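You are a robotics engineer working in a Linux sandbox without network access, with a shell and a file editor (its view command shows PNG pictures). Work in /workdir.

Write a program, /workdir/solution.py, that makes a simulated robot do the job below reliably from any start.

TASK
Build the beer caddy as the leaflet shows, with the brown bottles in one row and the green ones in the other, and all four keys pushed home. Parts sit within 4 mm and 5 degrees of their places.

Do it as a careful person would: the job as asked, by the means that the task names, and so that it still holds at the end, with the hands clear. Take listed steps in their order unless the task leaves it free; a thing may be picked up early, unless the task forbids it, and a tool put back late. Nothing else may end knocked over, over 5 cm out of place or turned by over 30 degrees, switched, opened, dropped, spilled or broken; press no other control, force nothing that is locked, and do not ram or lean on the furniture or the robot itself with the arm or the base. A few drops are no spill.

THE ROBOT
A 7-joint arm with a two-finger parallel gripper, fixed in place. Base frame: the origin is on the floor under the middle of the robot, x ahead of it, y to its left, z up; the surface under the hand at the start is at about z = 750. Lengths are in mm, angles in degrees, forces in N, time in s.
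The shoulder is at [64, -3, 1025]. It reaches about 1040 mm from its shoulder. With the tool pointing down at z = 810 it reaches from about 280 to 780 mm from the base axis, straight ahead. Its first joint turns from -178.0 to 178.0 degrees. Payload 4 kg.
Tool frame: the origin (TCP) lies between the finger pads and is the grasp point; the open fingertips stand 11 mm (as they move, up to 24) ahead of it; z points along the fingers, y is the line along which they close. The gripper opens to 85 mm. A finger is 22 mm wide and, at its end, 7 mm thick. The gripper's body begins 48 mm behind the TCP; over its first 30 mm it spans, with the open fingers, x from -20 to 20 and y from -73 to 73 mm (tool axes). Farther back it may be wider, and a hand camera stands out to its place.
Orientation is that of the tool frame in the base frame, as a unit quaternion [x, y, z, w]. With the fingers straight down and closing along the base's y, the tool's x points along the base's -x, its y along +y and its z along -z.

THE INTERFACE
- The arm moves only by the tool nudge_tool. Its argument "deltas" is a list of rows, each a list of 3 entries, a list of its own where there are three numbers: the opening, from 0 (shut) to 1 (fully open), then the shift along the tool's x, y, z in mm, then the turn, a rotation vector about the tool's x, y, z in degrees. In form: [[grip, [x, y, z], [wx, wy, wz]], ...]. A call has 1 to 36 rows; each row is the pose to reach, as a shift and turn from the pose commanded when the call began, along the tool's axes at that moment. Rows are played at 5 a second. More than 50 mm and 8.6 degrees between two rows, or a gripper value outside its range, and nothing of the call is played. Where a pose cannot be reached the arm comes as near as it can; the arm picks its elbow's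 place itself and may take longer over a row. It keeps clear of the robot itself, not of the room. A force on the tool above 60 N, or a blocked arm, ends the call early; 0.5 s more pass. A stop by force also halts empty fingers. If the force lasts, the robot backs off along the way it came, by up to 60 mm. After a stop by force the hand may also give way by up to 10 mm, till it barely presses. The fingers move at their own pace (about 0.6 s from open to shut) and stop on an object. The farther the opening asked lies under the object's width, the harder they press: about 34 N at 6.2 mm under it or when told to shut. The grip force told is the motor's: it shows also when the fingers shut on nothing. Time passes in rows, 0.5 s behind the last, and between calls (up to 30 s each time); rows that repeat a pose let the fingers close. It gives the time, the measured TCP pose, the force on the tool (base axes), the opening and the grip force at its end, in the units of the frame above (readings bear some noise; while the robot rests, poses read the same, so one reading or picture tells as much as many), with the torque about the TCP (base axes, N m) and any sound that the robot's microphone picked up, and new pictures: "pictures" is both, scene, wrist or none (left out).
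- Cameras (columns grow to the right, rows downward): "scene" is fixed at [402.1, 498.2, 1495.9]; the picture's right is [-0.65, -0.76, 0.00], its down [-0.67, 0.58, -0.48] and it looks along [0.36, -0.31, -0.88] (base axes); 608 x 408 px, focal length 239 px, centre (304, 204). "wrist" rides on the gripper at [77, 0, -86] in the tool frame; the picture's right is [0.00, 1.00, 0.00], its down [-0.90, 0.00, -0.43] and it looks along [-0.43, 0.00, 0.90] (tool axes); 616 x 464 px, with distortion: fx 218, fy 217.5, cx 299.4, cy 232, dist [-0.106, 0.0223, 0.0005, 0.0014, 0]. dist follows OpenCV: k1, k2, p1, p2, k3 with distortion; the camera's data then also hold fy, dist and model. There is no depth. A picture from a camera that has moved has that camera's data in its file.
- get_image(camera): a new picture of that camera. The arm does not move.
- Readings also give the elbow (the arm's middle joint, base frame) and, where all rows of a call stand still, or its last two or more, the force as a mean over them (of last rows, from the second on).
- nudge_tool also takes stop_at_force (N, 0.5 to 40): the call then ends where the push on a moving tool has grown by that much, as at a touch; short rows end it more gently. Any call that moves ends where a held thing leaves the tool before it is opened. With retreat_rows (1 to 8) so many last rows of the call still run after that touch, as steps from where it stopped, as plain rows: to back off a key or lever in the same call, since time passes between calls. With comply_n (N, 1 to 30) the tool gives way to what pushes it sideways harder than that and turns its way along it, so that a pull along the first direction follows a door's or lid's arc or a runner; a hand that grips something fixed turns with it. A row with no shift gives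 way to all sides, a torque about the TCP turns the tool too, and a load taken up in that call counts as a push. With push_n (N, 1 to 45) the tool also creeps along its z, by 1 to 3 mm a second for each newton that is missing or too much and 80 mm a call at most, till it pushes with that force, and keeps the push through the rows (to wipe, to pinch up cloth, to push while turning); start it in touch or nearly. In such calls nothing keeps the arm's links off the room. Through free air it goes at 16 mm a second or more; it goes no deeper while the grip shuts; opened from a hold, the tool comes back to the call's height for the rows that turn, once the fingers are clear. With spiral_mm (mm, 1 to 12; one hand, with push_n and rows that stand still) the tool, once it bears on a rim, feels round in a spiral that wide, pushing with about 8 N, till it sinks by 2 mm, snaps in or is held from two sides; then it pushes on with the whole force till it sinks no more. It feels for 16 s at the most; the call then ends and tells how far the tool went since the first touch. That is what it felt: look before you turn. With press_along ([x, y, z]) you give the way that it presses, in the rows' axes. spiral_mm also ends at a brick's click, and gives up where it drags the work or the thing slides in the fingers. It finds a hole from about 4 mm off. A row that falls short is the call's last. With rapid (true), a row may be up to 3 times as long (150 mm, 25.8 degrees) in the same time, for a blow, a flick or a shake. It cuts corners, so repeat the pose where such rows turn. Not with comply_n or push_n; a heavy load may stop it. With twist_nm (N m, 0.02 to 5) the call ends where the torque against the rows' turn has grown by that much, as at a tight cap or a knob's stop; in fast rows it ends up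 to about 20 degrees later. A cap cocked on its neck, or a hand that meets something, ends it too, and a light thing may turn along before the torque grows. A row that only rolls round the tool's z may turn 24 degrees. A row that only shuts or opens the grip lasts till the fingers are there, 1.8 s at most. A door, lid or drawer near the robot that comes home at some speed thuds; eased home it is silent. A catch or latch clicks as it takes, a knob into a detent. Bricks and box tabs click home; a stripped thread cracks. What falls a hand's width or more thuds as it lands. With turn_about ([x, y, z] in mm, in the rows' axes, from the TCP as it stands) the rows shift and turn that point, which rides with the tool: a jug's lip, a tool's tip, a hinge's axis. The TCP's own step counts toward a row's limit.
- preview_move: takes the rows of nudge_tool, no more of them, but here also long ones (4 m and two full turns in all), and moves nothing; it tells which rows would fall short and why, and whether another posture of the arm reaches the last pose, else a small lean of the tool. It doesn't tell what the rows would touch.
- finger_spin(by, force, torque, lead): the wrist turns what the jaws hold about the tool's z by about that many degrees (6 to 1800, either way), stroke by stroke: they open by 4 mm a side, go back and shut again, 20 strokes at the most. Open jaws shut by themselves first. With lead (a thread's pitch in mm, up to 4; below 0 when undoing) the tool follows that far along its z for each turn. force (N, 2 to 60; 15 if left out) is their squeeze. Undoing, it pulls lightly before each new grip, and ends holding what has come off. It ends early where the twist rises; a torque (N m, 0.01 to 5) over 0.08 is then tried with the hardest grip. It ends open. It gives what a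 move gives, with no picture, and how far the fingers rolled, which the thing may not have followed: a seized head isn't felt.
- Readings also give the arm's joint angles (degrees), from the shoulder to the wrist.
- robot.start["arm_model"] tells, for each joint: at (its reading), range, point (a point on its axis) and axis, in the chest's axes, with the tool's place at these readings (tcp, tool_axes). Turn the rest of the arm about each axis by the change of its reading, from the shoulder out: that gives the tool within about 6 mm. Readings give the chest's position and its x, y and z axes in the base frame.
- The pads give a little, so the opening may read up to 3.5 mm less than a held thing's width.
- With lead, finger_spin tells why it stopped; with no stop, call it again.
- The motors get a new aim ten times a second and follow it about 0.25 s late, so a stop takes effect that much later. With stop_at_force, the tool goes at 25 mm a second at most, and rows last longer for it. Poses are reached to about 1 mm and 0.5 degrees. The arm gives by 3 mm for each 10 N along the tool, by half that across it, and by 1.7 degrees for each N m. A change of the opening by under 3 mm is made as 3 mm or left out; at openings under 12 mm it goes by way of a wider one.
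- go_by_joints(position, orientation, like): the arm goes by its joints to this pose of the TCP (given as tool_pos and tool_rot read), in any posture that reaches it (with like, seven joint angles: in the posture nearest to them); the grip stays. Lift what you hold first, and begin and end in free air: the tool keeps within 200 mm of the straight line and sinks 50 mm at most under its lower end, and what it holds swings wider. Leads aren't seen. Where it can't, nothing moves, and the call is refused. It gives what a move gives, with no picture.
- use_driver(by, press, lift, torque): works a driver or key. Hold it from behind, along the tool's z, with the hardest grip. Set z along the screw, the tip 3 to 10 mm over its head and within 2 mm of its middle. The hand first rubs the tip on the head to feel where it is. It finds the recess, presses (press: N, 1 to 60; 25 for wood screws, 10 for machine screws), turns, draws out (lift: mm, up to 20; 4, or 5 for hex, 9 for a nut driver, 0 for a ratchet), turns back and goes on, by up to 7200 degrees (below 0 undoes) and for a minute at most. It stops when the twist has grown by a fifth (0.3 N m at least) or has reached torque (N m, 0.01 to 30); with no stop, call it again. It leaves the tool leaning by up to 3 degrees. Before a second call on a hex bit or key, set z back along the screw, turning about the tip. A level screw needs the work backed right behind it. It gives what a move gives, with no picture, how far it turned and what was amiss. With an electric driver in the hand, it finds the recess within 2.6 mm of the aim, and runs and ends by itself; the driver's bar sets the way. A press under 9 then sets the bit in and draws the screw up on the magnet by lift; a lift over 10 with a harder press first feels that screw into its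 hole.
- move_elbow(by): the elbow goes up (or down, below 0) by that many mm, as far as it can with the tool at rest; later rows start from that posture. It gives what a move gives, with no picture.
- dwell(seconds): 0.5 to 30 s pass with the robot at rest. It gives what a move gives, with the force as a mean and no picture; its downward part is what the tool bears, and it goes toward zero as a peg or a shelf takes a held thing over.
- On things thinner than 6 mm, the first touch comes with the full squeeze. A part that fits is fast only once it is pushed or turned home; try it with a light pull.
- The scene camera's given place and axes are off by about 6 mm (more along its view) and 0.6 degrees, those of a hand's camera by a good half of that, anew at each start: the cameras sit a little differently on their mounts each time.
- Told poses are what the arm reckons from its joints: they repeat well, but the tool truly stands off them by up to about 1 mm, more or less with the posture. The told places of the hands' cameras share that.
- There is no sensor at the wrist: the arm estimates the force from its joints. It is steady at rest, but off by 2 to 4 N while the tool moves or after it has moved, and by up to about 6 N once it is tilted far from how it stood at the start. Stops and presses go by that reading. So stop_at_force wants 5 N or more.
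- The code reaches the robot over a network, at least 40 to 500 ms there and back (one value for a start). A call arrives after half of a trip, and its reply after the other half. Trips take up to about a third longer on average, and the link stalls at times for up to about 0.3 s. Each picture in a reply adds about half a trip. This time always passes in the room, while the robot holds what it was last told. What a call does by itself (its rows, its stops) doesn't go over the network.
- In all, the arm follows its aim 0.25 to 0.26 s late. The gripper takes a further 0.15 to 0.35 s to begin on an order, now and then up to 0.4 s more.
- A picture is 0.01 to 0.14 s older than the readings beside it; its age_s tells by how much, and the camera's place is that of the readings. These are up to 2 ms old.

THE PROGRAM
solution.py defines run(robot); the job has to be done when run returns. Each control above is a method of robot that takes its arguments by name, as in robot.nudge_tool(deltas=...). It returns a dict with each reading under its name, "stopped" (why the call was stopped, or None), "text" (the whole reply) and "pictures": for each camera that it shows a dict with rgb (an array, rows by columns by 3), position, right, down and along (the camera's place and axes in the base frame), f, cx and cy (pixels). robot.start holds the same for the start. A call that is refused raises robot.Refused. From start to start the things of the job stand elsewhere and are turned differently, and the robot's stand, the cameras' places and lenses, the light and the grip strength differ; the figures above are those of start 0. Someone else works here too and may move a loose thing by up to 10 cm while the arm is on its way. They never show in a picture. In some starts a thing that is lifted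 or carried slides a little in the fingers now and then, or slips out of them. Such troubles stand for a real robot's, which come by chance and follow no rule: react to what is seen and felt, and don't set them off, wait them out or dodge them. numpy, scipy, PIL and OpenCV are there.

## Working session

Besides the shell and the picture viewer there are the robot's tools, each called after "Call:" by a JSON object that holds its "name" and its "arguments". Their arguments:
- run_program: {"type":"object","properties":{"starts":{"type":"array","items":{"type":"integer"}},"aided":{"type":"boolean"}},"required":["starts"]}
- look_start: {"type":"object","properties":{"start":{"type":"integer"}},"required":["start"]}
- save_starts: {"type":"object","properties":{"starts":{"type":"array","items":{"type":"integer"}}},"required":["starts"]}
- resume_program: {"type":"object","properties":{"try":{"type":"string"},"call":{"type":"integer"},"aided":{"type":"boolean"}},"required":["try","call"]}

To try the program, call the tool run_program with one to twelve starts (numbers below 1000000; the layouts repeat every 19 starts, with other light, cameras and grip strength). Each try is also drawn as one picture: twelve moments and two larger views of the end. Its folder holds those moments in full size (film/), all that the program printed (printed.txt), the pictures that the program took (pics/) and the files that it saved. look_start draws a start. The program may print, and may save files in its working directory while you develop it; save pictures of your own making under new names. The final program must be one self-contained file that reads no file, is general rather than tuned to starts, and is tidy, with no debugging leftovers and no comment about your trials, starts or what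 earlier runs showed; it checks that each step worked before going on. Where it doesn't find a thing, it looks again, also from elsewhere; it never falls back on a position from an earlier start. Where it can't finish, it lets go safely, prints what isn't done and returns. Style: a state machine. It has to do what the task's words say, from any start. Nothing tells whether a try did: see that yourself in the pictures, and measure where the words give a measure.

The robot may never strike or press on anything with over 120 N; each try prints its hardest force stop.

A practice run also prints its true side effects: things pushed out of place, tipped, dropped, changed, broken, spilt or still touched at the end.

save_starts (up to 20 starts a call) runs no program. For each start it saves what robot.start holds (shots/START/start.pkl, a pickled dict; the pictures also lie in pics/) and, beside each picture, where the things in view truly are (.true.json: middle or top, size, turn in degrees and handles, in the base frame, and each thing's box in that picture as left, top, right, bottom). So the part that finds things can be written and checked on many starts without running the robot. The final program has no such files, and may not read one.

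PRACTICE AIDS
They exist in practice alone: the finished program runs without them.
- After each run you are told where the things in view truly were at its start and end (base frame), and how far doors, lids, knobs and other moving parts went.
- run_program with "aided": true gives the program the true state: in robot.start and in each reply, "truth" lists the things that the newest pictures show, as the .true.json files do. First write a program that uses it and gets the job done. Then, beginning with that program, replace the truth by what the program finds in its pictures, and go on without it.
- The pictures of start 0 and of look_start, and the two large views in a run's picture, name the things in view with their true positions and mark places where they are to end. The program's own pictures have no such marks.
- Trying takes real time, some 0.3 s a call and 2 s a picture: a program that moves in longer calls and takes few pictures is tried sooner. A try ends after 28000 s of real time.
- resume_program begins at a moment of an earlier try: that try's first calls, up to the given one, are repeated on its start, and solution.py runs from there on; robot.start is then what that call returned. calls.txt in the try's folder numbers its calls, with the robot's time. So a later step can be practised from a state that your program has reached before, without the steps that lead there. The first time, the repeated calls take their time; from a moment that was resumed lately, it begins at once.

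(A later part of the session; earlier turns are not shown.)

```bash
cd /workdir; wc -l src/*.py; cat src/h_job.py
```

```text
   225 src/a_geom.py
    98 src/b_parts.py
   266 src/c_view.py
   162 src/d_kinds.py
   487 src/e_find.py
   155 src/f_arm.py
   457 src/g_plan.py
   500 src/h_job.py
  2350 total


# ---------------------------------------------------------------- the job

SURVEY = [hand_pose(point, heading) for point, heading in (
    ((430, -280, 1130), -125), ((450, 0, 1130), -90), ((430, 330, 1130), -50), ((430, 470, 1110), -75),
    ((540, 330, 1080), 205), ((600, 60, 1080), 180), ((470, 180, 1130), 105), ((470, -150, 1130), 75))]
LOOKOUT = 1130.0
HEADROOM = Shape([box((230, 1100), (-750, 750), (TABLE, TABLE + 280))])
CLOSE_BY = (200, 250, 310, 380)
PATIENCE = 12
END_PLAY = 4.0
GUIDING_OPENING = 8.0


class Trouble(Exception):
    """Something did not go as planned."""


class Job:
    """The state machine. Each state is a method that returns the next state, or None at the end."""

    def __init__(self, robot):
        self.arm, self.world, self.jobs = Arm(robot), World(), leaflet_jobs()
        self.done = 0
        self.transfer = self.last = self.steps = self.held = self.sighting = None
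        self.way_out, self.shunned, self.troubles, self.moves = [], [], 0, 0

    def run(self, state):
        while state:
            try:
                state = state()
            except (Trouble, self.arm.robot.Refused) as trouble:
                print("Trouble:", trouble)
                self.troubles += 1
                state = self.recover if self.troubles < PATIENCE + 3 else None
        if self.done < len(self.jobs):
            print("Not done:", ", ".join(job[0].title for job in self.jobs[self.done:]))

    # ------------------------------------------------------------ moving and looking

    def stages(self, goal, space=None):
        """A free way to a pose: rows, each lot with its options."""
        arm, load, carried = self.arm, None, []
        if self.held is not None:
            carried = [self.transfer.thing]
            load = carry(self.held, carried[0].shape.surface)
        self.way_out = []
        found = route(arm.aim, arm.roll, goal, space or Space(self.world.bodies(carried)), int(round(arm.width)), load)
        if found is None:
            raise Trouble("there is no free way")
        return [(rows, options) for rows, options in zip(found, ({}, {"stop_at_force": 20})) if rows]

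    def drive(self, rows, options):
        for lot in np.array_split(rows, len(rows) // 20 + 1):
            if not self.arm.play([*lot, lot[-1]], free=True, **options):
                raise Trouble("the arm was stopped on its way")
            self.arm.lift_elbow()

    def travel(self, goal, space=None):
        for stage in self.stages(goal, space):
            self.drive(*stage)

    def guarded(self, *goals, step=8.0, force=12.0):
        if not self.arm.move(*goals, step=step, stop_at_force=force, free=True):
            raise Trouble("the hand touched something")

    def look_at(self, thing, count, distances, earlier=()):
        views = list(earlier)
        for _ in range(count):
            goal = viewpoint(self.world, self.arm, thing, views, distances)
            if goal is not None:
                self.travel(goal)
                views.append(self.arm.view())
        return views

    def way(self):
        """The tool's poses that take the held part along its step."""
        transfer, world = self.transfer, self.world
        return [T @ transfer.put @ inv(self.held) for T in transfer.step.placed(world.floor.pose, world.sway)]

    def short_of(self, goal, along):
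        return (goal[:3, 3] - self.arm.pose[:3, 3]) @ along

    def touch(self, goal, along, force=7.0):
        """Goes to a pose and a little beyond, till something bears the tool. Returns how far beyond that was."""
        push = self.arm.give(force * along)
        for count in (1, 2, 3):
            aim = shift(*count * push) @ goal
            if not self.arm.move(aim, step=3, stop_at_force=force + 9) or self.short_of(aim, along) > 0.45 * push @ along:
                break
        return -self.short_of(goal, along)

    def holding(self):
        return self.held is not None and self.arm.width > 2

    def follow_slide(self, view):
        """Allows for a slide of the part in the fingers, and tells whether there was one."""
        change, slid, share = self.sighting.follow(view)
        if share < 0.35 and self.transfer.step.seat is not None:
            raise Trouble("the " + self.transfer.thing.kind.name + " has moved in the fingers")
        self.held = change @ self.held
        return slid

    def check_hold(self):
        """A part that has slid so far that the hand can't take it to its seat has to be put back."""
        world, transfer = self.world, self.transfer
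        grasp = copy.copy(transfer.grasp)
        grasp.hold = inv(self.held)
        if transfer.step.seat is not None and norm(unscrew(self.held @ transfer.grasp.hold)) > 3:
            way = chain(transfer.step.placed(world.floor.pose, world.sway)[-3:], 16)
            if best_hold(transfer.thing.kind, way, grasp, Space(world.bodies([transfer.thing])), [transfer.put], 0.1)[1] is None:
                transfer.attempts = max(transfer.attempts, 1)
                raise Trouble("the " + transfer.thing.kind.name + " has slid too far in the fingers")

    def measure_hold(self, view, leeway=1.0, pushes=()):
        """Measures just where the part sits in the fingers, and where the caddy is."""
        world = self.world
        fit = fit_hold(view, world, self.transfer.thing, self.held, leeway, pushes)
        if self.transfer.step.seat is not None:
            if fit.support < 0.35:
                raise Trouble("the caddy is not where it was")
            world.set_caddy(fit.caddy, fit.sway)
        return fit.held

    # ------------------------------------------------------------ states: finding things

    def rise(self):
        """Brings the arm into its usual posture, high over the table."""
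        arm = self.arm
        if self.world.floor is None or arm.twisted():
            arm.move(raised(arm.aim, max(0.0, LOOKOUT - arm.aim[2, 3])), stop_at_force=15, free=True)
        if arm.twisted():
            arm.untwist(LOOKOUT)
        return self.survey

    def survey(self):
        world, views = self.world, []
        for goal in sorted((SURVEY, SURVEY[::-1]), key=lambda poses: abs(posture(poses[0])[1] - self.arm.roll))[0]:
            self.travel(goal, Space([(HEADROOM, np.eye(4))]) if world.floor is None else None)
            views.append(self.arm.view())
        if world.floor is None:
            balance(views)
            floor = spot_floor(Chart(views))
            floor = None if floor is None else calibrate(views, floor, (9, 6, 4, 3, 2, 2))
            if floor is None:
                raise Trouble("the caddy's floor is not to be seen")
            chart = Chart(views)
            world.rack, world.tray = find_rack(chart), find_tray(chart)
            if world.rack is None or world.tray is None:
                raise Trouble("the rack or the tray is not to be seen")
            world.leaflet, world.table = find_leaflet(chart), find_table(chart)
            world.floor = Thing(floor_kind, floor)
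            world.floor.seat = np.eye(4)
            world.things = [world.floor, Thing(handle_kind, world.tray @ HANDLE_REST)]
            world.things += [Thing(kind, world.rack @ T) for kind, T in RACK_SLOTS]
        chart = Chart(views)
        if not locate_caddy(chart, world):
            raise Trouble("the caddy is not to be seen")
        thing = self.transfer and self.transfer.thing
        if thing in world.loose() and thing.kind not in BOTTLES + (key_kind,):
            pose = find_panel(chart, world, thing)
            if pose is None:
                raise Trouble("the " + thing.kind.name + " is not to be seen")
            thing.pose = pose
        take_stock(chart, world)
        last = self.last
        if last and last.thing.kind is long_kind and last.retakes < 4 and abs(fit_seat(views, world, last.thing, -UP).values[3]) > 5:
            self.transfer, self.last, self.done = last, None, self.done - 1
            return self.verify
        return functools.partial(self.calibrate, views) if world.site is None else self.plan

    def calibrate(self, views):
        world = self.world
        views = self.look_at(world.floor, 4, (230, 280, 330)) + views
        floor = calibrate(views, world.floor.pose, (3, 2, 2), world.bodies([world.floor]))
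        if floor is None:
            raise Trouble("the caddy's floor is not where it was")
        world.set_caddy(floor)
        world.site = choose_site(world, self.jobs)
        if world.site is None:
            raise Trouble("there is no room to build in")
        return self.plan

    # ------------------------------------------------------------ states: moving one part

    def plan(self):
        world, floor = self.world, self.world.floor
        self.moves += 1
        if self.done == len(self.jobs) or self.moves > 2 * PATIENCE:
            return self.finish
        small = [t for t in world.loose() if t.kind in BOTTLES + (key_kind,)]
        slides, in_the_way = floor_slides(world) if world.astray() else ([], [])
        in_the_way += within(WORK_ZONE, world.site, small) if self.done < 4 else []
        if in_the_way:
            things = in_the_way[:1]
            self.steps = [step for spot in free_spots(world, things[0]) for step in rest_steps(things[0], spot)
                          if things[0].kind is key_kind or tilt_of(step.way[-1]) < 45]
        elif slides:
            things, self.steps = [floor], slides
        else:
            self.steps = self.jobs[self.done]
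            things = world.loose(self.steps[0].kind)
            if self.steps[0].kind is handle_kind and not things:
                things = world.built(handle_kind)
                self.steps = [step for step in self.steps if step.way[0][0, 3] * things[0].seat[0, 3] > 0]
        self.transfer = plan_transfer(world, things, self.steps, self.shunned)
        if self.transfer is None:
            self.shunned = []
            raise Trouble("no way to take a " + self.steps[0].kind.name)
        return self.inspect

    def inspect(self):
        """Keys and lying things get a closer look from two sides."""
        world, thing = self.world, self.transfer.thing
        if thing.kind is key_kind or tilt_of(thing.pose) > 45:
            views, before = self.look_at(thing, 2, CLOSE_BY), thing.pose
            if thing.kind is key_kind:
                score, thing.pose = fit_key(views, world, carry(before, KEY_HEAD))
                if score < 0.75:
                    score, thing.pose = fit_key(self.look_at(thing, 2, CLOSE_BY, views), world, carry(before, KEY_HEAD))
                found = score > 0.3
            else:
                fit = refit(views, world, thing)
                found, thing.pose = fit.found, fit.pose
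            if not found:
                raise Trouble("the " + thing.kind.name + " is not where it was")
            thing.pose = min((thing.pose @ spin for spin in thing.kind.symmetries), key=lambda T: norm(unscrew(inv(before) @ T)[3:]))
            if norm(carry(thing.pose, thing.shape.corners) - carry(before, thing.shape.corners)).max() > 1.5:
                self.transfer = plan_transfer(world, [thing], self.steps, self.shunned)
                if self.transfer is None:
                    return self.plan
        return self.pick

    def pick(self):
        arm, transfer = self.arm, self.transfer
        thing, grasp = transfer.thing, transfer.grasp
        self.shunned.append((thing, grasp))
        self.travel(thing.pose @ transfer.take @ grasp.hold @ shift(z=-STANDOFF))
        if not transfer.retakes:
            fit = refit([arm.view()], self.world, thing)
            if not fit.found:
                self.shunned.pop()
                raise Trouble("the " + thing.kind.name + " is not where it was")
            thing.pose, transfer.home = fit.pose, fit.pose @ transfer.take
        goal = thing.pose @ transfer.take @ grasp.hold
        self.way_out = [goal, goal @ shift(z=-STANDOFF)]
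        arm.move(self.way_out[-1], opening=grasp.opening, free=True)
        self.guarded(goal @ shift(z=-12), goal, force=10)
        arm.grip(0)
        if abs(arm.width + 1 - grasp.width) > (7 if grasp.rough else 3.5):
            raise Trouble("the fingers missed the " + thing.kind.name)
        self.shunned.pop()
        if thing.kind is handle_kind:
            thing.seat, self.world.sway = None, 0.0
        error = unscrew(inv(arm.pose) @ goal)
        self.held = screw(error * (1, 0, 1, 0, 1, 0)) @ inv(grasp.hold)
        self.sighting = Sighting(arm.view(), thing.kind, self.held, grasp.width, self.world.bodies([thing]))
        self.held = self.sighting.play @ self.held
        self.way_out = [arm.aim, shift(*transfer.exit) @ arm.aim]
        self.guarded(self.way_out[-1], force=25)
        return self.approach if transfer.step.joined else self.carry

    def carry(self):
        """Looks after each stage of the way whether the part has slid, and if so plans the rest anew."""
        if self.transfer.attempts:
            self.follow_slide(self.arm.view())
        stages = self.stages(self.way()[0])
        for _ in range(5):
            self.drive(*stages.pop(0))
            if not (stages and self.transfer.thing.kind is key_kind) and self.follow_slide(self.arm.view()):
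                stages = self.stages(self.way()[0])
            if not stages:
                break
        return self.approach

    def approach(self):
        self.way_out = self.way()[::-1]
        self.guarded(*self.way()[:-2], force=15)
        return self.align

    def align(self):
        for _ in range(4):
            view = self.arm.view()
            self.follow_slide(view)
            self.held = self.measure_hold(view)
            goal = self.way()[-3]
            if norm(unscrew(inv(self.arm.pose) @ goal) * (1, 1, 1, 2, 2, 2)) < 3:
                break
            self.guarded(goal, step=4)
        self.check_hold()
        return self.insert

    def insert(self):
        arm, world, step = self.arm, self.world, self.transfer.step
        built_in = step.seat is not None
        self.way_out = self.way()[::-1]
        gate, end = self.way()[-2:]
        along = (end - gate)[:3, 3] / norm((end - gate)[:3, 3])
        if step.kind is end_kind and built_in:
            self.guarded(raised(gate, 11), step=4)
            self.held = inv(gate) @ raised(gate @ self.held, self.touch(gate, -UP))
            gate, end = self.way()[-2:]
        arm.move(gate, step=4, stop_at_force=14, free=step.kind is not end_kind)
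        for entry in step.entries:
            self.enter(along, entry)
        end = self.way()[-1]
        if step.kind is end_kind and built_in:
            self.push_end(along)
        elif step.kind is handle_kind and built_in:
            self.guarded(shift(*END_PLAY * along) @ end, end, step=4, force=9)
        elif step.kind is short_kind and built_in:
            self.guarded(end, step=3)
        else:
            self.set_down(end, along)
        if built_in and step.kind is key_kind and world.built(handle_kind) and self.done == len(self.jobs) - 2:
            self.centre_handle()
        return self.release

    def enter(self, along, entry):
        """Takes the part past a rim. While it catches, the robot looks again and feels round in wider circles.
        The handle is pushed lightly and far, as the ends lean and the whole caddy slides."""
        arm, step = self.arm, self.transfer.step
        force, depth = (7, 12) if step.kind is handle_kind and step.seat is not None else (14, 6)
        u = np.cross(along, (0.6, 0.8, 0.0) if abs(along[2]) > 0.5 else UP)
        u, v = u / norm(u), np.cross(along, u / norm(u))
        depths = np.arange(entry + 2.0, max(entry - depth - 0.1, 0.9), -1.0)
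        for radius in (0.0, 1.2, 2.2, 3.2):
            end = self.way()[-1]
            if not arm.move(shift(*-(entry + 3) * along) @ end, step=5, stop_at_force=force):
                raise Trouble("the part is stuck")
            rows = [shift(*-depth * along + radius * (i < 9) * (np.cos(1.4 * i) * u + np.sin(1.4 * i) * v)) @ end
                    for i, depth in enumerate(depths)]
            inside = shift(*-depths[-1] * along) @ end
            if arm.play(rows + [inside], stop_at_force=force) and self.short_of(inside, along) < 1.8:
                return
            if not self.holding():
                break
            arm.move(shift(*-(entry + 5) * along) @ end, step=4, free=True)
            self.held = self.measure_hold(arm.view(), 0.5, (4, -4, 8, -8))
        raise Trouble("the part does not go in")

    def set_down(self, end, along):
        """Lowers the part till it is borne. A key that stops short is pushed harder."""
        arm, step = self.arm, self.transfer.step
        if arm.move(shift(*-5 * along) @ end, step=4, stop_at_force=12):
            self.touch(end, along)
        for force in (18, 30) if step.kind is key_kind and step.seat is not None else ():
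            if self.short_of(end, along) > 2:
                self.touch(end, along, force)
        short = self.short_of(end, along)
        if short > (9 if step.seat is not None else 16):
            raise Trouble("the part is stuck")
        self.held = inv(end) @ shift(*short * along) @ end @ self.held
        arm.move(self.way()[-1])

    def push_end(self, along):
        """Slides an end home in short pushes, and looks each time how far the floor has given way. Where it binds,
        the fingers let it settle on the table."""
        arm, floor = self.arm, self.world.floor
        start, gap = floor.middle, self.short_of(self.way()[-1], along)
        for _ in range(12):
            arm.move(shift(*min(2.5, 8 - gap) * along) @ self.way()[-1], step=4, stop_at_force=16)
            self.measure_hold(arm.view(), 0.5, (4, -4, 8, -8))
            before, gap = gap, self.short_of(self.way()[-1], along)
            if gap < 0.6:
                return
            if norm(floor.middle - start) > 15:
                break
            if gap > before - min(4, before / 2):
                arm.grip(self.transfer.grasp.width + 6)
                arm.grip(0)
        raise Trouble("the end does not go home")

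    def centre_handle(self):
        """Pushes the handle by its first key, till that bears on the end and the other hole is free."""
        world = self.world
        if abs(world.sway) > 0.8:
            inward = -np.sign(self.transfer.step.seat[0, 3]) * world.floor.pose[:3, 0]
            world.set_caddy(world.floor.pose, 0.0)
            self.arm.move(shift(*END_PLAY * inward) @ self.way()[-1], step=2, stop_at_force=8)
            self.arm.move(self.way()[-1], step=2)

    def release(self):
        """The long divider is wobbly in its groove, so the fingers guide it as they leave."""
        arm, transfer = self.arm, self.transfer
        thing, step = transfer.thing, transfer.step
        if not self.holding():
            raise Trouble("the " + thing.kind.name + " has slipped out")
        arm.grip(max(transfer.grasp.opening, 16))
        if step.kind is long_kind and step.seat is not None:
            arm.grip(GUIDING_OPENING)
        if step.seat is None:
            rest, pose = step.way[-1] @ transfer.put, arm.pose @ self.held
            thing.pose = shift(*(pose - rest)[:2, 3]) @ rest
        else:
            thing.seat = step.seat
            self.world.set_caddy(self.world.floor.pose)
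        self.held, self.way_out = None, []
        arm.move(arm.aim @ shift(z=-STANDOFF), step=8, stop_at_force=15, free=True)
        if step.seat is not None:
            return self.verify
        return self.survey if transfer.attempts else self.plan

    def verify(self):
        """Looks whether the part is in its seat, in doubt from more sides. One that is askew is put in again."""
        world, transfer = self.world, self.transfer
        thing, step = transfer.thing, transfer.step
        views = [self.arm.view()]
        fit = fit_seat(views, world, thing, step.along)
        if fit.error > 0.55 or fit.share < 0.55 or fit.count < 20:
            views = self.look_at(thing, 2, (260, 330, 400), views)
            fit = fit_seat(views, world, thing, step.along)
        if fit.share < 0.25:
            thing.seat = None
            raise Trouble("the " + thing.kind.name + " is not in its place")
        world.set_caddy(fit.caddy, world.sway + fit.values[0] if thing.kind is handle_kind else fit.sway)
        if thing.kind is long_kind and abs(fit.values[3]) > 5 and transfer.retakes < 4:
            thing.pose = fit.pose
            transfer.retakes += 1
            return self.straighten
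        if fit.error > 0.9 and transfer.retakes < 2:
            gate, end = step.placed(world.floor.pose, world.sway)[-2:]
            thing.seat, thing.pose = None, fit.pose
            transfer.take, transfer.exit = transfer.put, (gate - end)[:3, 3]
            transfer.retakes += 1
            return self.pick
        if thing.kind is handle_kind:
            self.jobs[-2:] = sorted(self.jobs[-2:], key=lambda job: -job[0].seat[0, 3] * world.sway)
        self.done += 1
        self.troubles, self.moves, self.shunned, self.last = 0, 0, [], transfer
        return self.plan

    def straighten(self):
        """Stands up the long divider, which has tipped over in its groove. The hand leans away from the side."""
        arm, transfer, caddy = self.arm, self.transfer, self.world.floor.pose
        side = np.sign(carry(inv(caddy), transfer.thing.middle)[1])
        upright = caddy @ transfer.step.seat @ transfer.put @ transfer.grasp.hold
        beside = caddy @ shift(0, 20 * side, 68) @ turn(x=10 * side) @ shift(z=-62) @ inv(caddy) @ upright
        self.travel(beside @ shift(z=-30))
        self.way_out = [upright, beside, beside @ shift(z=-30)]
        arm.grip(34)
        self.guarded(beside, upright, step=5)
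        arm.grip(0)
        self.held = inv(transfer.grasp.hold)
        return self.release

    # ------------------------------------------------------------ states: troubles, and the end

    def recover(self):
        """Backs out. A part that is still held is tried once more, then put back; else the robot takes stock anew."""
        arm, transfer = self.arm, self.transfer
        way_out, self.way_out = chain(self.way_out or [arm.aim, raised(arm.aim, 15)], 5), []
        dropped_in = False
        if not self.holding():
            if self.held is not None and transfer.step.seat is not None:
                dropped_in = norm((arm.pose - self.way()[-1])[:2, 3]) < 15
                way_out = chain([arm.aim, arm.aim @ shift(z=-STANDOFF)], 5) if dropped_in else way_out
            self.held = None
            if arm.opening == 0:
                arm.grip(max(transfer.grasp.opening, 16))
        nearest = np.argmin([norm((T - arm.pose)[:3, 3]) for T in way_out])
        arm.move(*way_out[nearest:], step=6, stop_at_force=30, free=True)
        if dropped_in:
            transfer.thing.seat = transfer.step.seat
            self.world.set_caddy(self.world.floor.pose)
            return self.verify
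        if not self.holding():
            self.held = None
            return self.rise if self.troubles < PATIENCE else self.finish
        if transfer.step.joined:
            transfer.thing.seat = transfer.origin
            return self.let_go
        transfer.attempts += 1
        if transfer.attempts > 4 or self.troubles > PATIENCE:
            return self.let_go
        if transfer.attempts == 2:
            self.shunned += [(transfer.thing, transfer.grasp)] * (self.troubles > 3)
            transfer.step, transfer.put = return_step(transfer.thing.kind, transfer.home), np.eye(4)
        return self.carry

    def let_go(self):
        """Lowers a part that can't be put anywhere till something bears it, and opens."""
        arm = self.arm
        if not self.transfer.step.joined:
            arm.move(raised(arm.aim, TABLE - arm.aim[2, 3]), step=5, stop_at_force=8)
        arm.grip(max(self.transfer.grasp.opening, 16))
        self.transfer.thing.pose, self.held = arm.pose @ self.held, None
        arm.move(arm.aim @ shift(z=-STANDOFF), step=8, stop_at_force=15, free=True)
        return self.rise if self.troubles < PATIENCE else self.finish

    def finish(self):
        self.troubles = PATIENCE + 2
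        self.travel(SURVEY[1])
        return None


def run(robot):
    job = Job(robot)
    job.run(job.rise)
```

```bash
cd /workdir; cat src/g_plan.py
```

```text
# ---------------------------------------------------------------- planning

STANDOFF = 50.0
LIFT = 45.0
FAR = 30.0
EYE = (77.0, 0.0, -86.0)


class Space:
    """The table and a list of bodies, to keep things clear of."""

    def __init__(self, bodies):
        self.bodies = [(shape, inv(T)) for shape, T in bodies]
        corners = [carry(T, shape.corners) for shape, T in bodies]
        self.low = np.array([c.min(0) for c in corners]).reshape(-1, 3)
        self.high = np.array([c.max(0) for c in corners]).reshape(-1, 3)

    def clearance(self, points, enough=FAR, table=True):
        """The least distance of the points from anything, up to `enough`."""
        low, high = points.min(0), points.max(0)
        least = min(enough, low[2] - TABLE) if table else enough
        for index in np.flatnonzero(np.all((self.low < high + least) & (self.high > low - least), 1)):
            shape, back = self.bodies[index]
            local = carry(back, points)
            near = np.all((local > shape.low - least) & (local < shape.high + least), 1)
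            if near.any():
                least = min(least, shape.distance(local[near]).min())
            if least < 0:
                break
        return least

    def hand_clearance(self, poses, opening, enough=FAR, least=0.0):
        """The hand's and the forearm's clearance along some poses; the search ends once it is under `least`."""
        for T in poses:
            enough = self.clearance(carry(T, hand_points(opening)), enough)
            if enough >= least and T[2, 3] - HAND_LENGTH * T[2, 2] < TABLE + 380:
                forearm = np.linspace(T[:3, 3] - HAND_LENGTH * T[:3, 2], posture(T)[2], 8)[:6]
                enough = self.clearance(forearm, enough + 75) - 75
            if enough < least:
                break
        return enough


class Step:
    """A part's way to where it is let go: in the caddy's frame if that is a seat, else in the base frame.

    The robot takes a look at way[-3], and the last leg is straight. `entries` are the distances from the way's end
    at which the part has to slip into something. A joined way begins where the part is.
    """

    def __init__(self, kind, title, way, entries=(), seat=None, grasps=None, joined=False):
        self.grasps, self.joined = grasps or kind.grasps, joined
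        self.kind, self.title, self.way, self.entries, self.seat = kind, title, way, entries, seat
        self.along = (way[-1] - way[-2])[:3, 3] / norm((way[-1] - way[-2])[:3, 3])

    def placed(self, caddy, sway=0.0):
        return self.way if self.seat is None else [caddy @ swayed(self.seat, sway) @ inv(self.seat) @ T for T in self.way]


def rest_step(kind, pose):
    return Step(kind, "set down the " + kind.name, [raised(pose, dz) for dz in (45, 18, 6, 0)])


def return_step(kind, pose):
    """Takes a part back to where it came from, which may be a slot."""
    return Step(kind, "put back the " + kind.name, [raised(pose, dz) for dz in (60, 34, 28, 0)], [22, 14])


def leaflet_jobs():
    """The jobs in the leaflet's order. Each is a list of alternative steps, of which one has to be done."""
    def seated(kind, title, way, entries, *more):
        return Step(kind, title, way, entries, way[-1], *more)

    def end(spin):
        way = [turn(z=spin) @ flat(x, 0, z, 90) for x, z in ((158, 62), (150, 12), (147, 0), (102, 0))]
        return [seated(end_kind, "end", way, [40])]

    def key(title, spin, z):
        seat = turn(z=spin) @ shift(115.4, 0, z - 22)
        return [seated(key_kind, title, [seat @ shift(x, 0, z) for x, z in ((22, 55), (3, 30), (0, 25), (0, 0))], [22])]

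    def side(sign):
        way = [shift(0, sign * y, z) for y, z in ((90, 150), (67.5, 124), (67.5, 119), (67.5, 35))]
        return [seated(side_kind, "side", way, [80, 40])]

    def short(x):
        """It leans away from the end and is let go a little early, which keeps the knuckles off the end."""
        leaning = shift(x, 0, 78) @ turn(y=-2.4 * np.sign(x)) @ shift(z=-78)
        way = [flat(0.3 * x, 0, z, 90) for z in (215, 135)] + [leaning @ flat(0, 0, z, 90) for z in (124, 119, 36)]
        return [Step(short_kind, "short divider", way, [79, 20], flat(x, 0, 26, 90))]

    def bottle(kind, x, y):
        way = [shift(0.5 * x, 1.3 * y, z) for z in (240, 135)] + [shift(x, y, z) for z in (124, 119, 26)]
        return [seated(kind, kind.name, way, [89, 60])]

    def handle(title, stations, entry, *more):
        """It goes half way in, till it lies balanced in the first end, and is then taken anew between the ends."""
        return [seated(handle_kind, title, [turn(z=spin) @ shift(x, 0, 238.1) for x in stations], [entry], *more)
                for spin in (0, 180)]

    long_way = [flat(0, 0, 285, 20), flat(0, 0, 50, 20), shift(z=36), shift(z=30), shift(z=21)]
    return ([end(0), end(180), key("floor key", 0, 26), key("floor key", 180, 26), side(1), side(-1),
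             [seated(long_kind, "long divider", long_way, [5])], short(32.2), short(-32.2)]
            + [bottle(kind, x, y) for kind, y in zip(BOTTLES, (33, -33)) for x in (65.6, -65.6, 0)]
            + [handle("handle into one end", (280, 254, 248, 102), 142, BEHIND_MIDDLE),
               handle("handle into the other end", (102, 50, 44, 0), 40, NEAR_TIP, True),
               key("handle key", 0, 254), key("handle key", 180, 254)])


def strain(poses, room, clearance, wanted):
    """What speaks against working at these tool poses."""
    lean = np.degrees(np.arccos(-poses[0][2, 2]))
    return (lean / 40) ** 2 + 3 * ramp(room, 35, 0) ** 2 + 4 * ramp(clearance, wanted, 1) ** 2


def nearest_first(pose, grasp, spins, roll):
    """The symmetries under which the arm reaches a part, those with the most upright and relaxed hand first. With
    each come a bound on its cost, and the cost of rolling the last joint there from `roll`, if that is given."""
    offers = []
    for spin in spins:
        T = pose @ spin @ grasp.hold
        room = reach_room([T]) if T[2, 2] < 0.05 else -1
        if room > 2:
            rolling = 0.0 if roll is None else ((posture(T)[1] - roll) / 110) ** 2
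            offers.append((strain([T], room, FAR, 9) + rolling, rolling, spin))
    return sorted(offers, key=lambda offer: offer[0])


def best_hold(kind, way, grasp, space, spins, tight=None, roll=None):
    """The best (cost, symmetry) for holding a part by a grasp along a way, and for the open hand at the way's end."""
    best = np.inf, None
    tight = tight or (1.5 if kind in (key_kind, short_kind) else 2.5)
    if grasp in BY_THE_NECK and tilt_of(way[-1]) > 30:
        return best
    for bound, rolling, spin in nearest_first(way[-1], grasp, spins, roll):
        if bound >= best[0]:
            break
        held = [T @ spin @ grasp.hold for T in reversed(way)]
        away = [held[0] @ shift(z=-back) for back in np.linspace(0, STANDOFF, 5)]
        clearance = space.hand_clearance(away[:1], grasp.opening, 9, tight)
        room = reach_room(away[:0:-1] + held) if clearance >= tight else -1
        if room > 2:
            clearance = space.hand_clearance(away[1:], grasp.opening, clearance, tight)
            clearance = space.hand_clearance(held, grasp.width, clearance, tight)
            cost = strain(held, room, clearance, 3 * tight) + rolling
            if clearance >= tight and cost < best[0]:
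                best = cost, spin
    return best


def lift_way(pose):
    """A loose part's way up from where it is, last pose first."""
    return [raised(pose, dz) for dz in (LIFT, 30, 15, 0)]


class Holds:
    """The grasps that work along a way, found as they are asked for. allowed(grasp, symmetry) rules some out."""

    def __init__(self, kind, way, space, allowed):
        self.kind, self.way, self.space, self.allowed, self.known = kind, way, space, allowed, {}

    def best(self, grasp, roll=None):
        spins = [spin for spin in self.kind.symmetries if self.allowed(grasp, spin)]
        return best_hold(self.kind, self.way, grasp, self.space, spins, roll=roll)

    def __call__(self, grasp):
        if grasp not in self.known:
            self.known[grasp] = self.best(grasp)
        return self.known[grasp]


def shared_grasp(places, bound=np.inf):
    """The cheapest (cost, grasp) that works at all of some places, given as Holds."""
    best = bound, None
    for grasp in sorted(places[0].kind.grasps, key=lambda g: g.cost):
        cost = grasp.cost
        if cost >= best[0]:
            break
        for holds in sorted(places, key=lambda holds: grasp not in holds.known):
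            cost += holds(grasp)[0] if cost < best[0] else 0
        if cost < best[0]:
            best = cost, grasp
    return best


def step_holds(step, caddy, space):
    """A key goes in by a firm grasp, with the camera on the outer side, where it sees the hole."""
    def allowed(grasp, spin):
        if step.seat is not None and step.kind is key_kind:
            return not grasp.rough and carry(spin @ grasp.hold, EYE)[0] > 30
        return grasp in step.grasps and (spin is step.kind.symmetries[0] or not step.joined)

    return Holds(step.kind, chain(step.placed(caddy), 16), space, allowed)


def on_bare_table(world, points):
    return world.table.distance(points).max() < -9


WORK_ZONE = Shape([box((-178, 178), (-92, 92), (0, 270)), box((-295, 295), (-72, 72), (80, 270))])

TURNING_ROOM = Shape([np.vstack([circle(150, 0), circle(150, 30)])])


def within(zone, pose, things, margin=0.0):
    """The things that reach into a shape, or come that near to it."""
    space = Space([(zone, pose)])
    return [t for t in things if space.clearance(carry(t.pose, t.shape.surface), margin + 1, False) < margin]


def choose_site(world, jobs):
    """A place for the caddy at which the awkward steps can be done, with few things in the way."""
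    movable = [t for t in world.loose() if t.kind in BOTTLES + (key_kind,)]
    bodies = world.bodies([world.floor] + movable)
    space, offers = Space(bodies), []
    plan = box(np.linspace(-165, 165, 34), np.linspace(-92, 92, 19), [12])
    middle = (carry(world.rack, (0, 66, 0))[1] + carry(world.tray, (0, -80, 0))[1]) / 2
    for x, y, yaw in box(range(370, 621, 25), middle + np.arange(-60, 61, 15), range(0, 180, 10)):
        site = flat(x, y, TABLE, yaw)
        across = abs(wrap(yaw - bearing((x, y)) - 90, 180))
        clearance = space.clearance(carry(site, plan), 30, False) if across < 65 else 0
        if clearance > 5 and on_bare_table(world, carry(site, plan)):
            offers.append((2 * ramp(clearance, 30, 5) ** 2 + (across / 40) ** 2 + ((x - 490) / 120) ** 2
                           + 2 * len(within(WORK_ZONE, site, movable)), site))
    best, tried = (np.inf, None), 0
    for cost, site in sorted(offers, key=lambda offer: offer[0]):
        for index in (2, 3, 0, 1, 15, 17, 18):
            if cost < best[0]:
                built = [(FLOOR, site)] + [(job[0].kind.shape, site @ job[0].seat) for job in jobs[:index] if job is not jobs[15]]
                there = Space((bodies if index < 15 else world.fixtures()) + built)
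                cost += min(shared_grasp([step_holds(step, site, there)])[0] for step in jobs[index])
        best = min(best, (cost, site), key=lambda offer: offer[0])
        tried += best[1] is not None
        if tried > 20:
            break
    return best[1]


def floor_slides(world):
    """Steps that take the floor to the site just over the table, as it may tip in the fingers. Returns those with
    the fewest small things in their way, and the things in the way of the first."""
    floor, offers = world.floor, []
    small = [t for t in world.loose() if t.kind in BOTTLES + (key_kind,)]
    space = Space(world.bodies([floor] + small))
    for site in (world.site @ spin for spin in floor_kind.symmetries):
        for x, y, share in [(0, 0, 0.5)] + [*box((0, -35, 35), (0, -20, 20), (0, 1))]:
            middle = shift(x, y) @ blend(floor.pose, site, [share])[0]
            turns = [shift(*(middle - T)[:3, 3]) @ T for T in (floor.pose, site)] * bool(share != 0.5)
            way = [raised(T, 5) for T in chain([floor.pose, *turns, site], 15)]
            swept = carry_all(np.array(way), FLOOR.surface[::3])
            gaps = [space.clearance(points, 9, False) for points in swept]
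            if min(gaps) >= min(gaps[0], gaps[-1], 6) - 1 and on_bare_table(world, np.array(way)[:, :3, 3]):
                touched = [t for t in small if Space([(t.shape, t.pose)]).clearance(swept.reshape(-1, 3), 9, False) < 8]
                step = Step(floor_kind, "slide the floor", [floor.pose] + way + [raised(site, 4.9), site], joined=True)
                offers.append((len(touched), len(way) - min(gaps), step, touched))
    offers.sort(key=lambda offer: offer[:2])
    return [step for count, _, step, _ in offers[:4] if count == offers[0][0]], offers[0][3] if offers else []


class Transfer:
    """One move of a part. At both ends the tool's pose is the part's pose, times a symmetry, times the grasp.

    `home` is where the part came from, `origin` its seat there if it had one, and `exit` the first shift that frees it.
    """

    def __init__(self, thing, step, grasp, source, target):
        self.thing, self.step, self.grasp = thing, step, grasp
        self.put = target(grasp)[1]
        roll = posture(target.way[-1] @ self.put @ grasp.hold)[1]
        self.take = inv(thing.pose) @ source.way[-1] @ source.best(grasp, roll)[1]
        self.home, self.origin, self.exit = None, thing.seat, LIFT * UP * (not step.joined)
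        self.attempts = self.retakes = 0


def free_spots(world, thing, count=14):
    """Roomy places on the bare table, outside the work zone."""
    space = Space(world.bodies([thing]) + [(WORK_ZONE, world.site)] + [(TURNING_ROOM, world.site)] * world.astray())
    radius = 25 + thing.shape.radius / 2
    offers, ring = [], np.vstack([circle(r, z) for r in (0, radius) for z in (5, thing.shape.high[2] / 2)])
    for spot in box(range(280, 781, 25), range(-650, 651, 25), [TABLE]):
        if 330 < norm(spot[:2]) < 770 and on_bare_table(world, spot + ring):
            clearance = space.clearance(spot + ring, 100, False)
            if clearance > 0:
                offers.append((abs(norm(spot[:2]) - 540) / 150 + norm(spot - thing.middle) / 600 - clearance / 40, spot))
    spots = []
    for _, spot in sorted(offers, key=lambda offer: offer[0]):
        if len(spots) < count and all(norm(spot - other) > 65 for other in spots):
            spots.append(spot)
    return spots


def rest_steps(thing, spot):
    """Steps that stand or lay a part down at a spot."""
    kind, steps = thing.kind, []
    rests = [(np.eye(4), 1 if kind in BOTTLES else 180)]
    if tilt_of(thing.pose) > 45 or kind is key_kind:
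        rests += [(turn(y=90), 360)] * (kind in BOTTLES or kind is key_kind)
        rests += [(turn(x=90), 360)] * (kind not in BOTTLES and bool(abs(thing.pose[2, 1]) > 0.5))
    for rest, period in rests:
        corners = carry(rest, kind.shape.corners)
        centred = shift(*-carry(rest, kind.shape.centre)[:2], -corners[:, 2].min()) @ rest
        steps += [rest_step(kind, flat(*spot, bearing(spot) + yaw) @ centred) for yaw in range(0, period, 45)]
    return steps


def squared(thing):
    """The nearest pose in which a leaning part would rest on a face."""
    axis = np.abs(thing.pose[2, :3]).argmax()
    up = thing.pose[:3, axis] * np.sign(thing.pose[2, axis])
    about = np.cross(up, UP)
    pivot = shift(*thing.middle)
    return pivot @ turn(*about / max(norm(about), 1e-9) * np.degrees(np.arccos(min(up[2], 1)))) @ inv(pivot) @ thing.pose


def plan_transfer(world, things, steps, shunned=(), roughly=False):
    """The best move of one of the things along one of the steps; else a move to a stopover on the way there.

    `shunned` lists (thing, grasp) that are not to be tried again. As a last resort, a leaning part is taken roughly,
    as if it rested on a face.
    """
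    def first_move(source, goals, stopovers, depth, bound):
        best = bound, None
        for tried, group in enumerate(stopovers if depth else [goals]):
            for step, target in group:
                cost, grasp = shared_grasp([source, target], best[0])
                if grasp and depth:
                    cost += first_move(target, goals, [group], depth - 1, best[0] - cost)[0]
                if cost < best[0] - 1e-6:
                    best = cost, (step, grasp, source, target)
            if best[1] and tried > 3:
                break
        return best

    def options(thing):
        space, pose = Space(world.bodies([thing])), squared(thing) if roughly else thing.pose

        def targets(ways):
            return [(step, step_holds(step, world.floor.pose, space)) for step in ways
                    if step.seat is not None or space.clearance(carry(step.way[-1], thing.shape.surface), 9, False) > 3]

        def allowed(grasp, spin):
            return (thing, grasp) not in shunned and grasp.rough >= roughly and (
                spin is thing.kind.symmetries[0] or not steps[0].joined)

        source = Holds(thing.kind, lift_way(pose), space, allowed)
        return source, targets(steps), functools.cache(lambda: [targets(rest_steps(thing, spot))
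                                                                for spot in free_spots(world, thing)])

    known, best = {thing: options(thing) for thing in things}, (np.inf, None)
    for depth in range(1 if steps[0].joined else 3):
        for thing, (source, goals, stopovers) in known.items():
            cost, move = first_move(source, goals, stopovers() if depth else [], depth, best[0])
            if move:
                best = cost, Transfer(thing, *move)
        if best[1]:
            return best[1]
    return None if roughly else plan_transfer(world, things, steps, shunned, True)


def viewpoint(world, arm, thing, earlier, distances, pitches=(0, 25)):
    """A tool pose that shows a thing well, from another side than the earlier views."""
    space, others = Space(world.bodies()), world.bodies([thing])
    points = carry(thing.pose, thing.shape.surface[::len(thing.shape.surface) // 25])
    offers = []
    for heading, distance, pitch in itertools.product(range(0, 360, 30), distances, pitches):
        T = hand_pose(thing.middle, heading, pitch) @ shift(*-carry(arm.camera.place, distance * np.array([0, -0.2, 0.98])))
        if reach_room([T]) > 8 and space.hand_clearance([T], FULL_OPENING, FAR, FAR) >= FAR:
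            eye = carry(T, arm.camera.place[:3, 3])
            hidden = np.any([shape.hides(carry(inv(P), eye), carry(inv(P), points)) for shape, P in others], 0).mean()
            sight = (eye - thing.middle) / distance
            apart = min([1.0] + [norm(sight - (v.eye - thing.middle) / norm(v.eye - thing.middle)) for v in earlier])
            offers.append((6 * hidden + distance / 100 + abs(posture(T)[1] - arm.roll) / 120 - 4 * apart, T))
    return min(offers, key=lambda offer: offer[0])[1] if offers else None


def via_poses(ends, count, steady):
    """Poses for a roadmap: above and behind its ends, and scattered over the way between them. Steady ones hardly
    lean otherwise than the ends do, so that a load hangs still."""
    chance = np.random.default_rng(int(100 * np.abs(ends[0]).sum()) + count)
    for T in ends:
        yield from (raised(T, dz) for dz in (30, 65, 105, 145, 185, 230, 280))
        yield from (T @ shift(z=-back) for back in (30, 70))
    for _ in range(count):
        T, other = ends[::chance.choice((1, -1))]
        point = T[:3, 3] + chance.choice((0, 0, 1)) * chance.uniform() * (other[:3, 3] - T[:3, 3])
        wild = chance.uniform()
        point[:2] *= 1 + chance.uniform() * (470 / norm(point[:2]) - 1)
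        point += wild * chance.normal(0, 40, 3) + chance.uniform(20, 330) * UP
        heading = wild ** 2 * chance.normal(0, 90)
        toward = turn(z=heading) @ other if steady else hand_pose(point, bearing(T[:3, 1]) - 90 + heading)
        outward = np.cross(point, UP) / norm(point[:2]) * wild * chance.uniform(0, 14 if steady else 35)
        via = turn(*outward) @ blend(T, toward, [np.clip(chance.uniform(-steady, 2), 0, 1)])[0]
        via[:3, 3] = point
        yield via


def roadmap_route(start, roll, goal, clearance, lowest, margin, count, steady):
    """Searches a roadmap of about `count` poses for rows that keep a margin, or what there is of it near the ends.
    High ways are preferred."""
    def wanted(T):
        return min([margin] + [gap - 1.5 + 0.15 * norm(T[:2, 3] - end[:2, 3]) for end, gap in gaps])

    def clear(T):
        return clearance(T, wanted(T), wanted(T)) >= wanted(T)

    @functools.cache
    def stretch(i, j):
        for winding in (0, 1, -1):
            if reach_room([nodes[i]] + leg(nodes[i], nodes[j], 40, winding), rolls[i]) >= 0:
                poses = leg(nodes[i], nodes[j], 0.7 * margin, winding, margin / 5)
                if not all(map(clear, poses[2::4] + poses[0::4] + poses[1::2])):
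                    return None
                pace = 16 + 24 * ramp(min(map(wanted, poses)), 5, 20)
                return leg(nodes[i], nodes[j], pace, winding, 2 + pace / 7) + [nodes[j]]
        return None

    gaps = [(T, clearance(T, FAR, -np.inf)) for T in (start, goal)]
    nodes = [start, goal] + [T for T in via_poses((start, goal), count, steady) if reach_room([T]) > 4 and clear(T)]
    rolls = [roll] + [posture(T)[1] for T in nodes[1:]]
    places = np.array([np.r_[T[:2, 3], 1.5 * angle, T[2, 3], 150 * T[:3, 2]] for T, angle in zip(nodes, rolls)])
    heights = np.array([lowest(T) for T in nodes])
    risk = 6 * ramp(np.minimum(heights[:, None], heights), TABLE + 295, TABLE + 50)
    lengths = 40 + norm(places[:, None] - places) + risk * np.maximum(norm(places[:, None, :3] - places[:, :3]) - 60, 0)
    for _ in range(4 * count):
        before, path = csgraph.dijkstra(lengths, indices=0, return_predecessors=True)[1], [1]
        while path[0] > 0:
            path.insert(0, int(before[path[0]]))
        if path[0] < 0:
            break
        blocked = next((pair for pair in zip(path, path[1:]) if stretch(*pair) is None), None)
        if blocked is None:
            return [T for pair in zip(path, path[1:]) for T in stretch(*pair)]
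        lengths[blocked] = 0
    return None


def route(start, roll, goal, space, opening, load=None):
    """Rows from one tool pose to another that keep the hand, and the points of its load, clear of everything.
    They come in two stages: a brisk one, and the last one down among the things."""
    def clearance(T, enough, least):
        enough = space.hand_clearance([T], opening, enough, least)
        return enough if load is None or enough < least else space.clearance(carry(T, load), enough)

    def lowest(T):
        return carry(T, hand_points(opening) if load is None else load)[:, 2].min()

    bulky = load is not None and np.ptp(load, axis=0).max() > 100
    efforts = [(40, 50, True), (22, 60, True), (14, 120, True)] if bulky else [(22, 60, False)]
    for effort in efforts + [(14, 120, False), (7, 200, False)]:
        rows = roadmap_route(start, roll, goal, clearance, lowest, *effort)
        if rows:
            heights = np.array([lowest(T) for T in [start] + rows])
            last_high = np.flatnonzero(heights > min(TABLE + (290 if bulky else 215), heights.max() - 10))[-1]
            return rows[:last_high], rows[last_high:]
    return None
```

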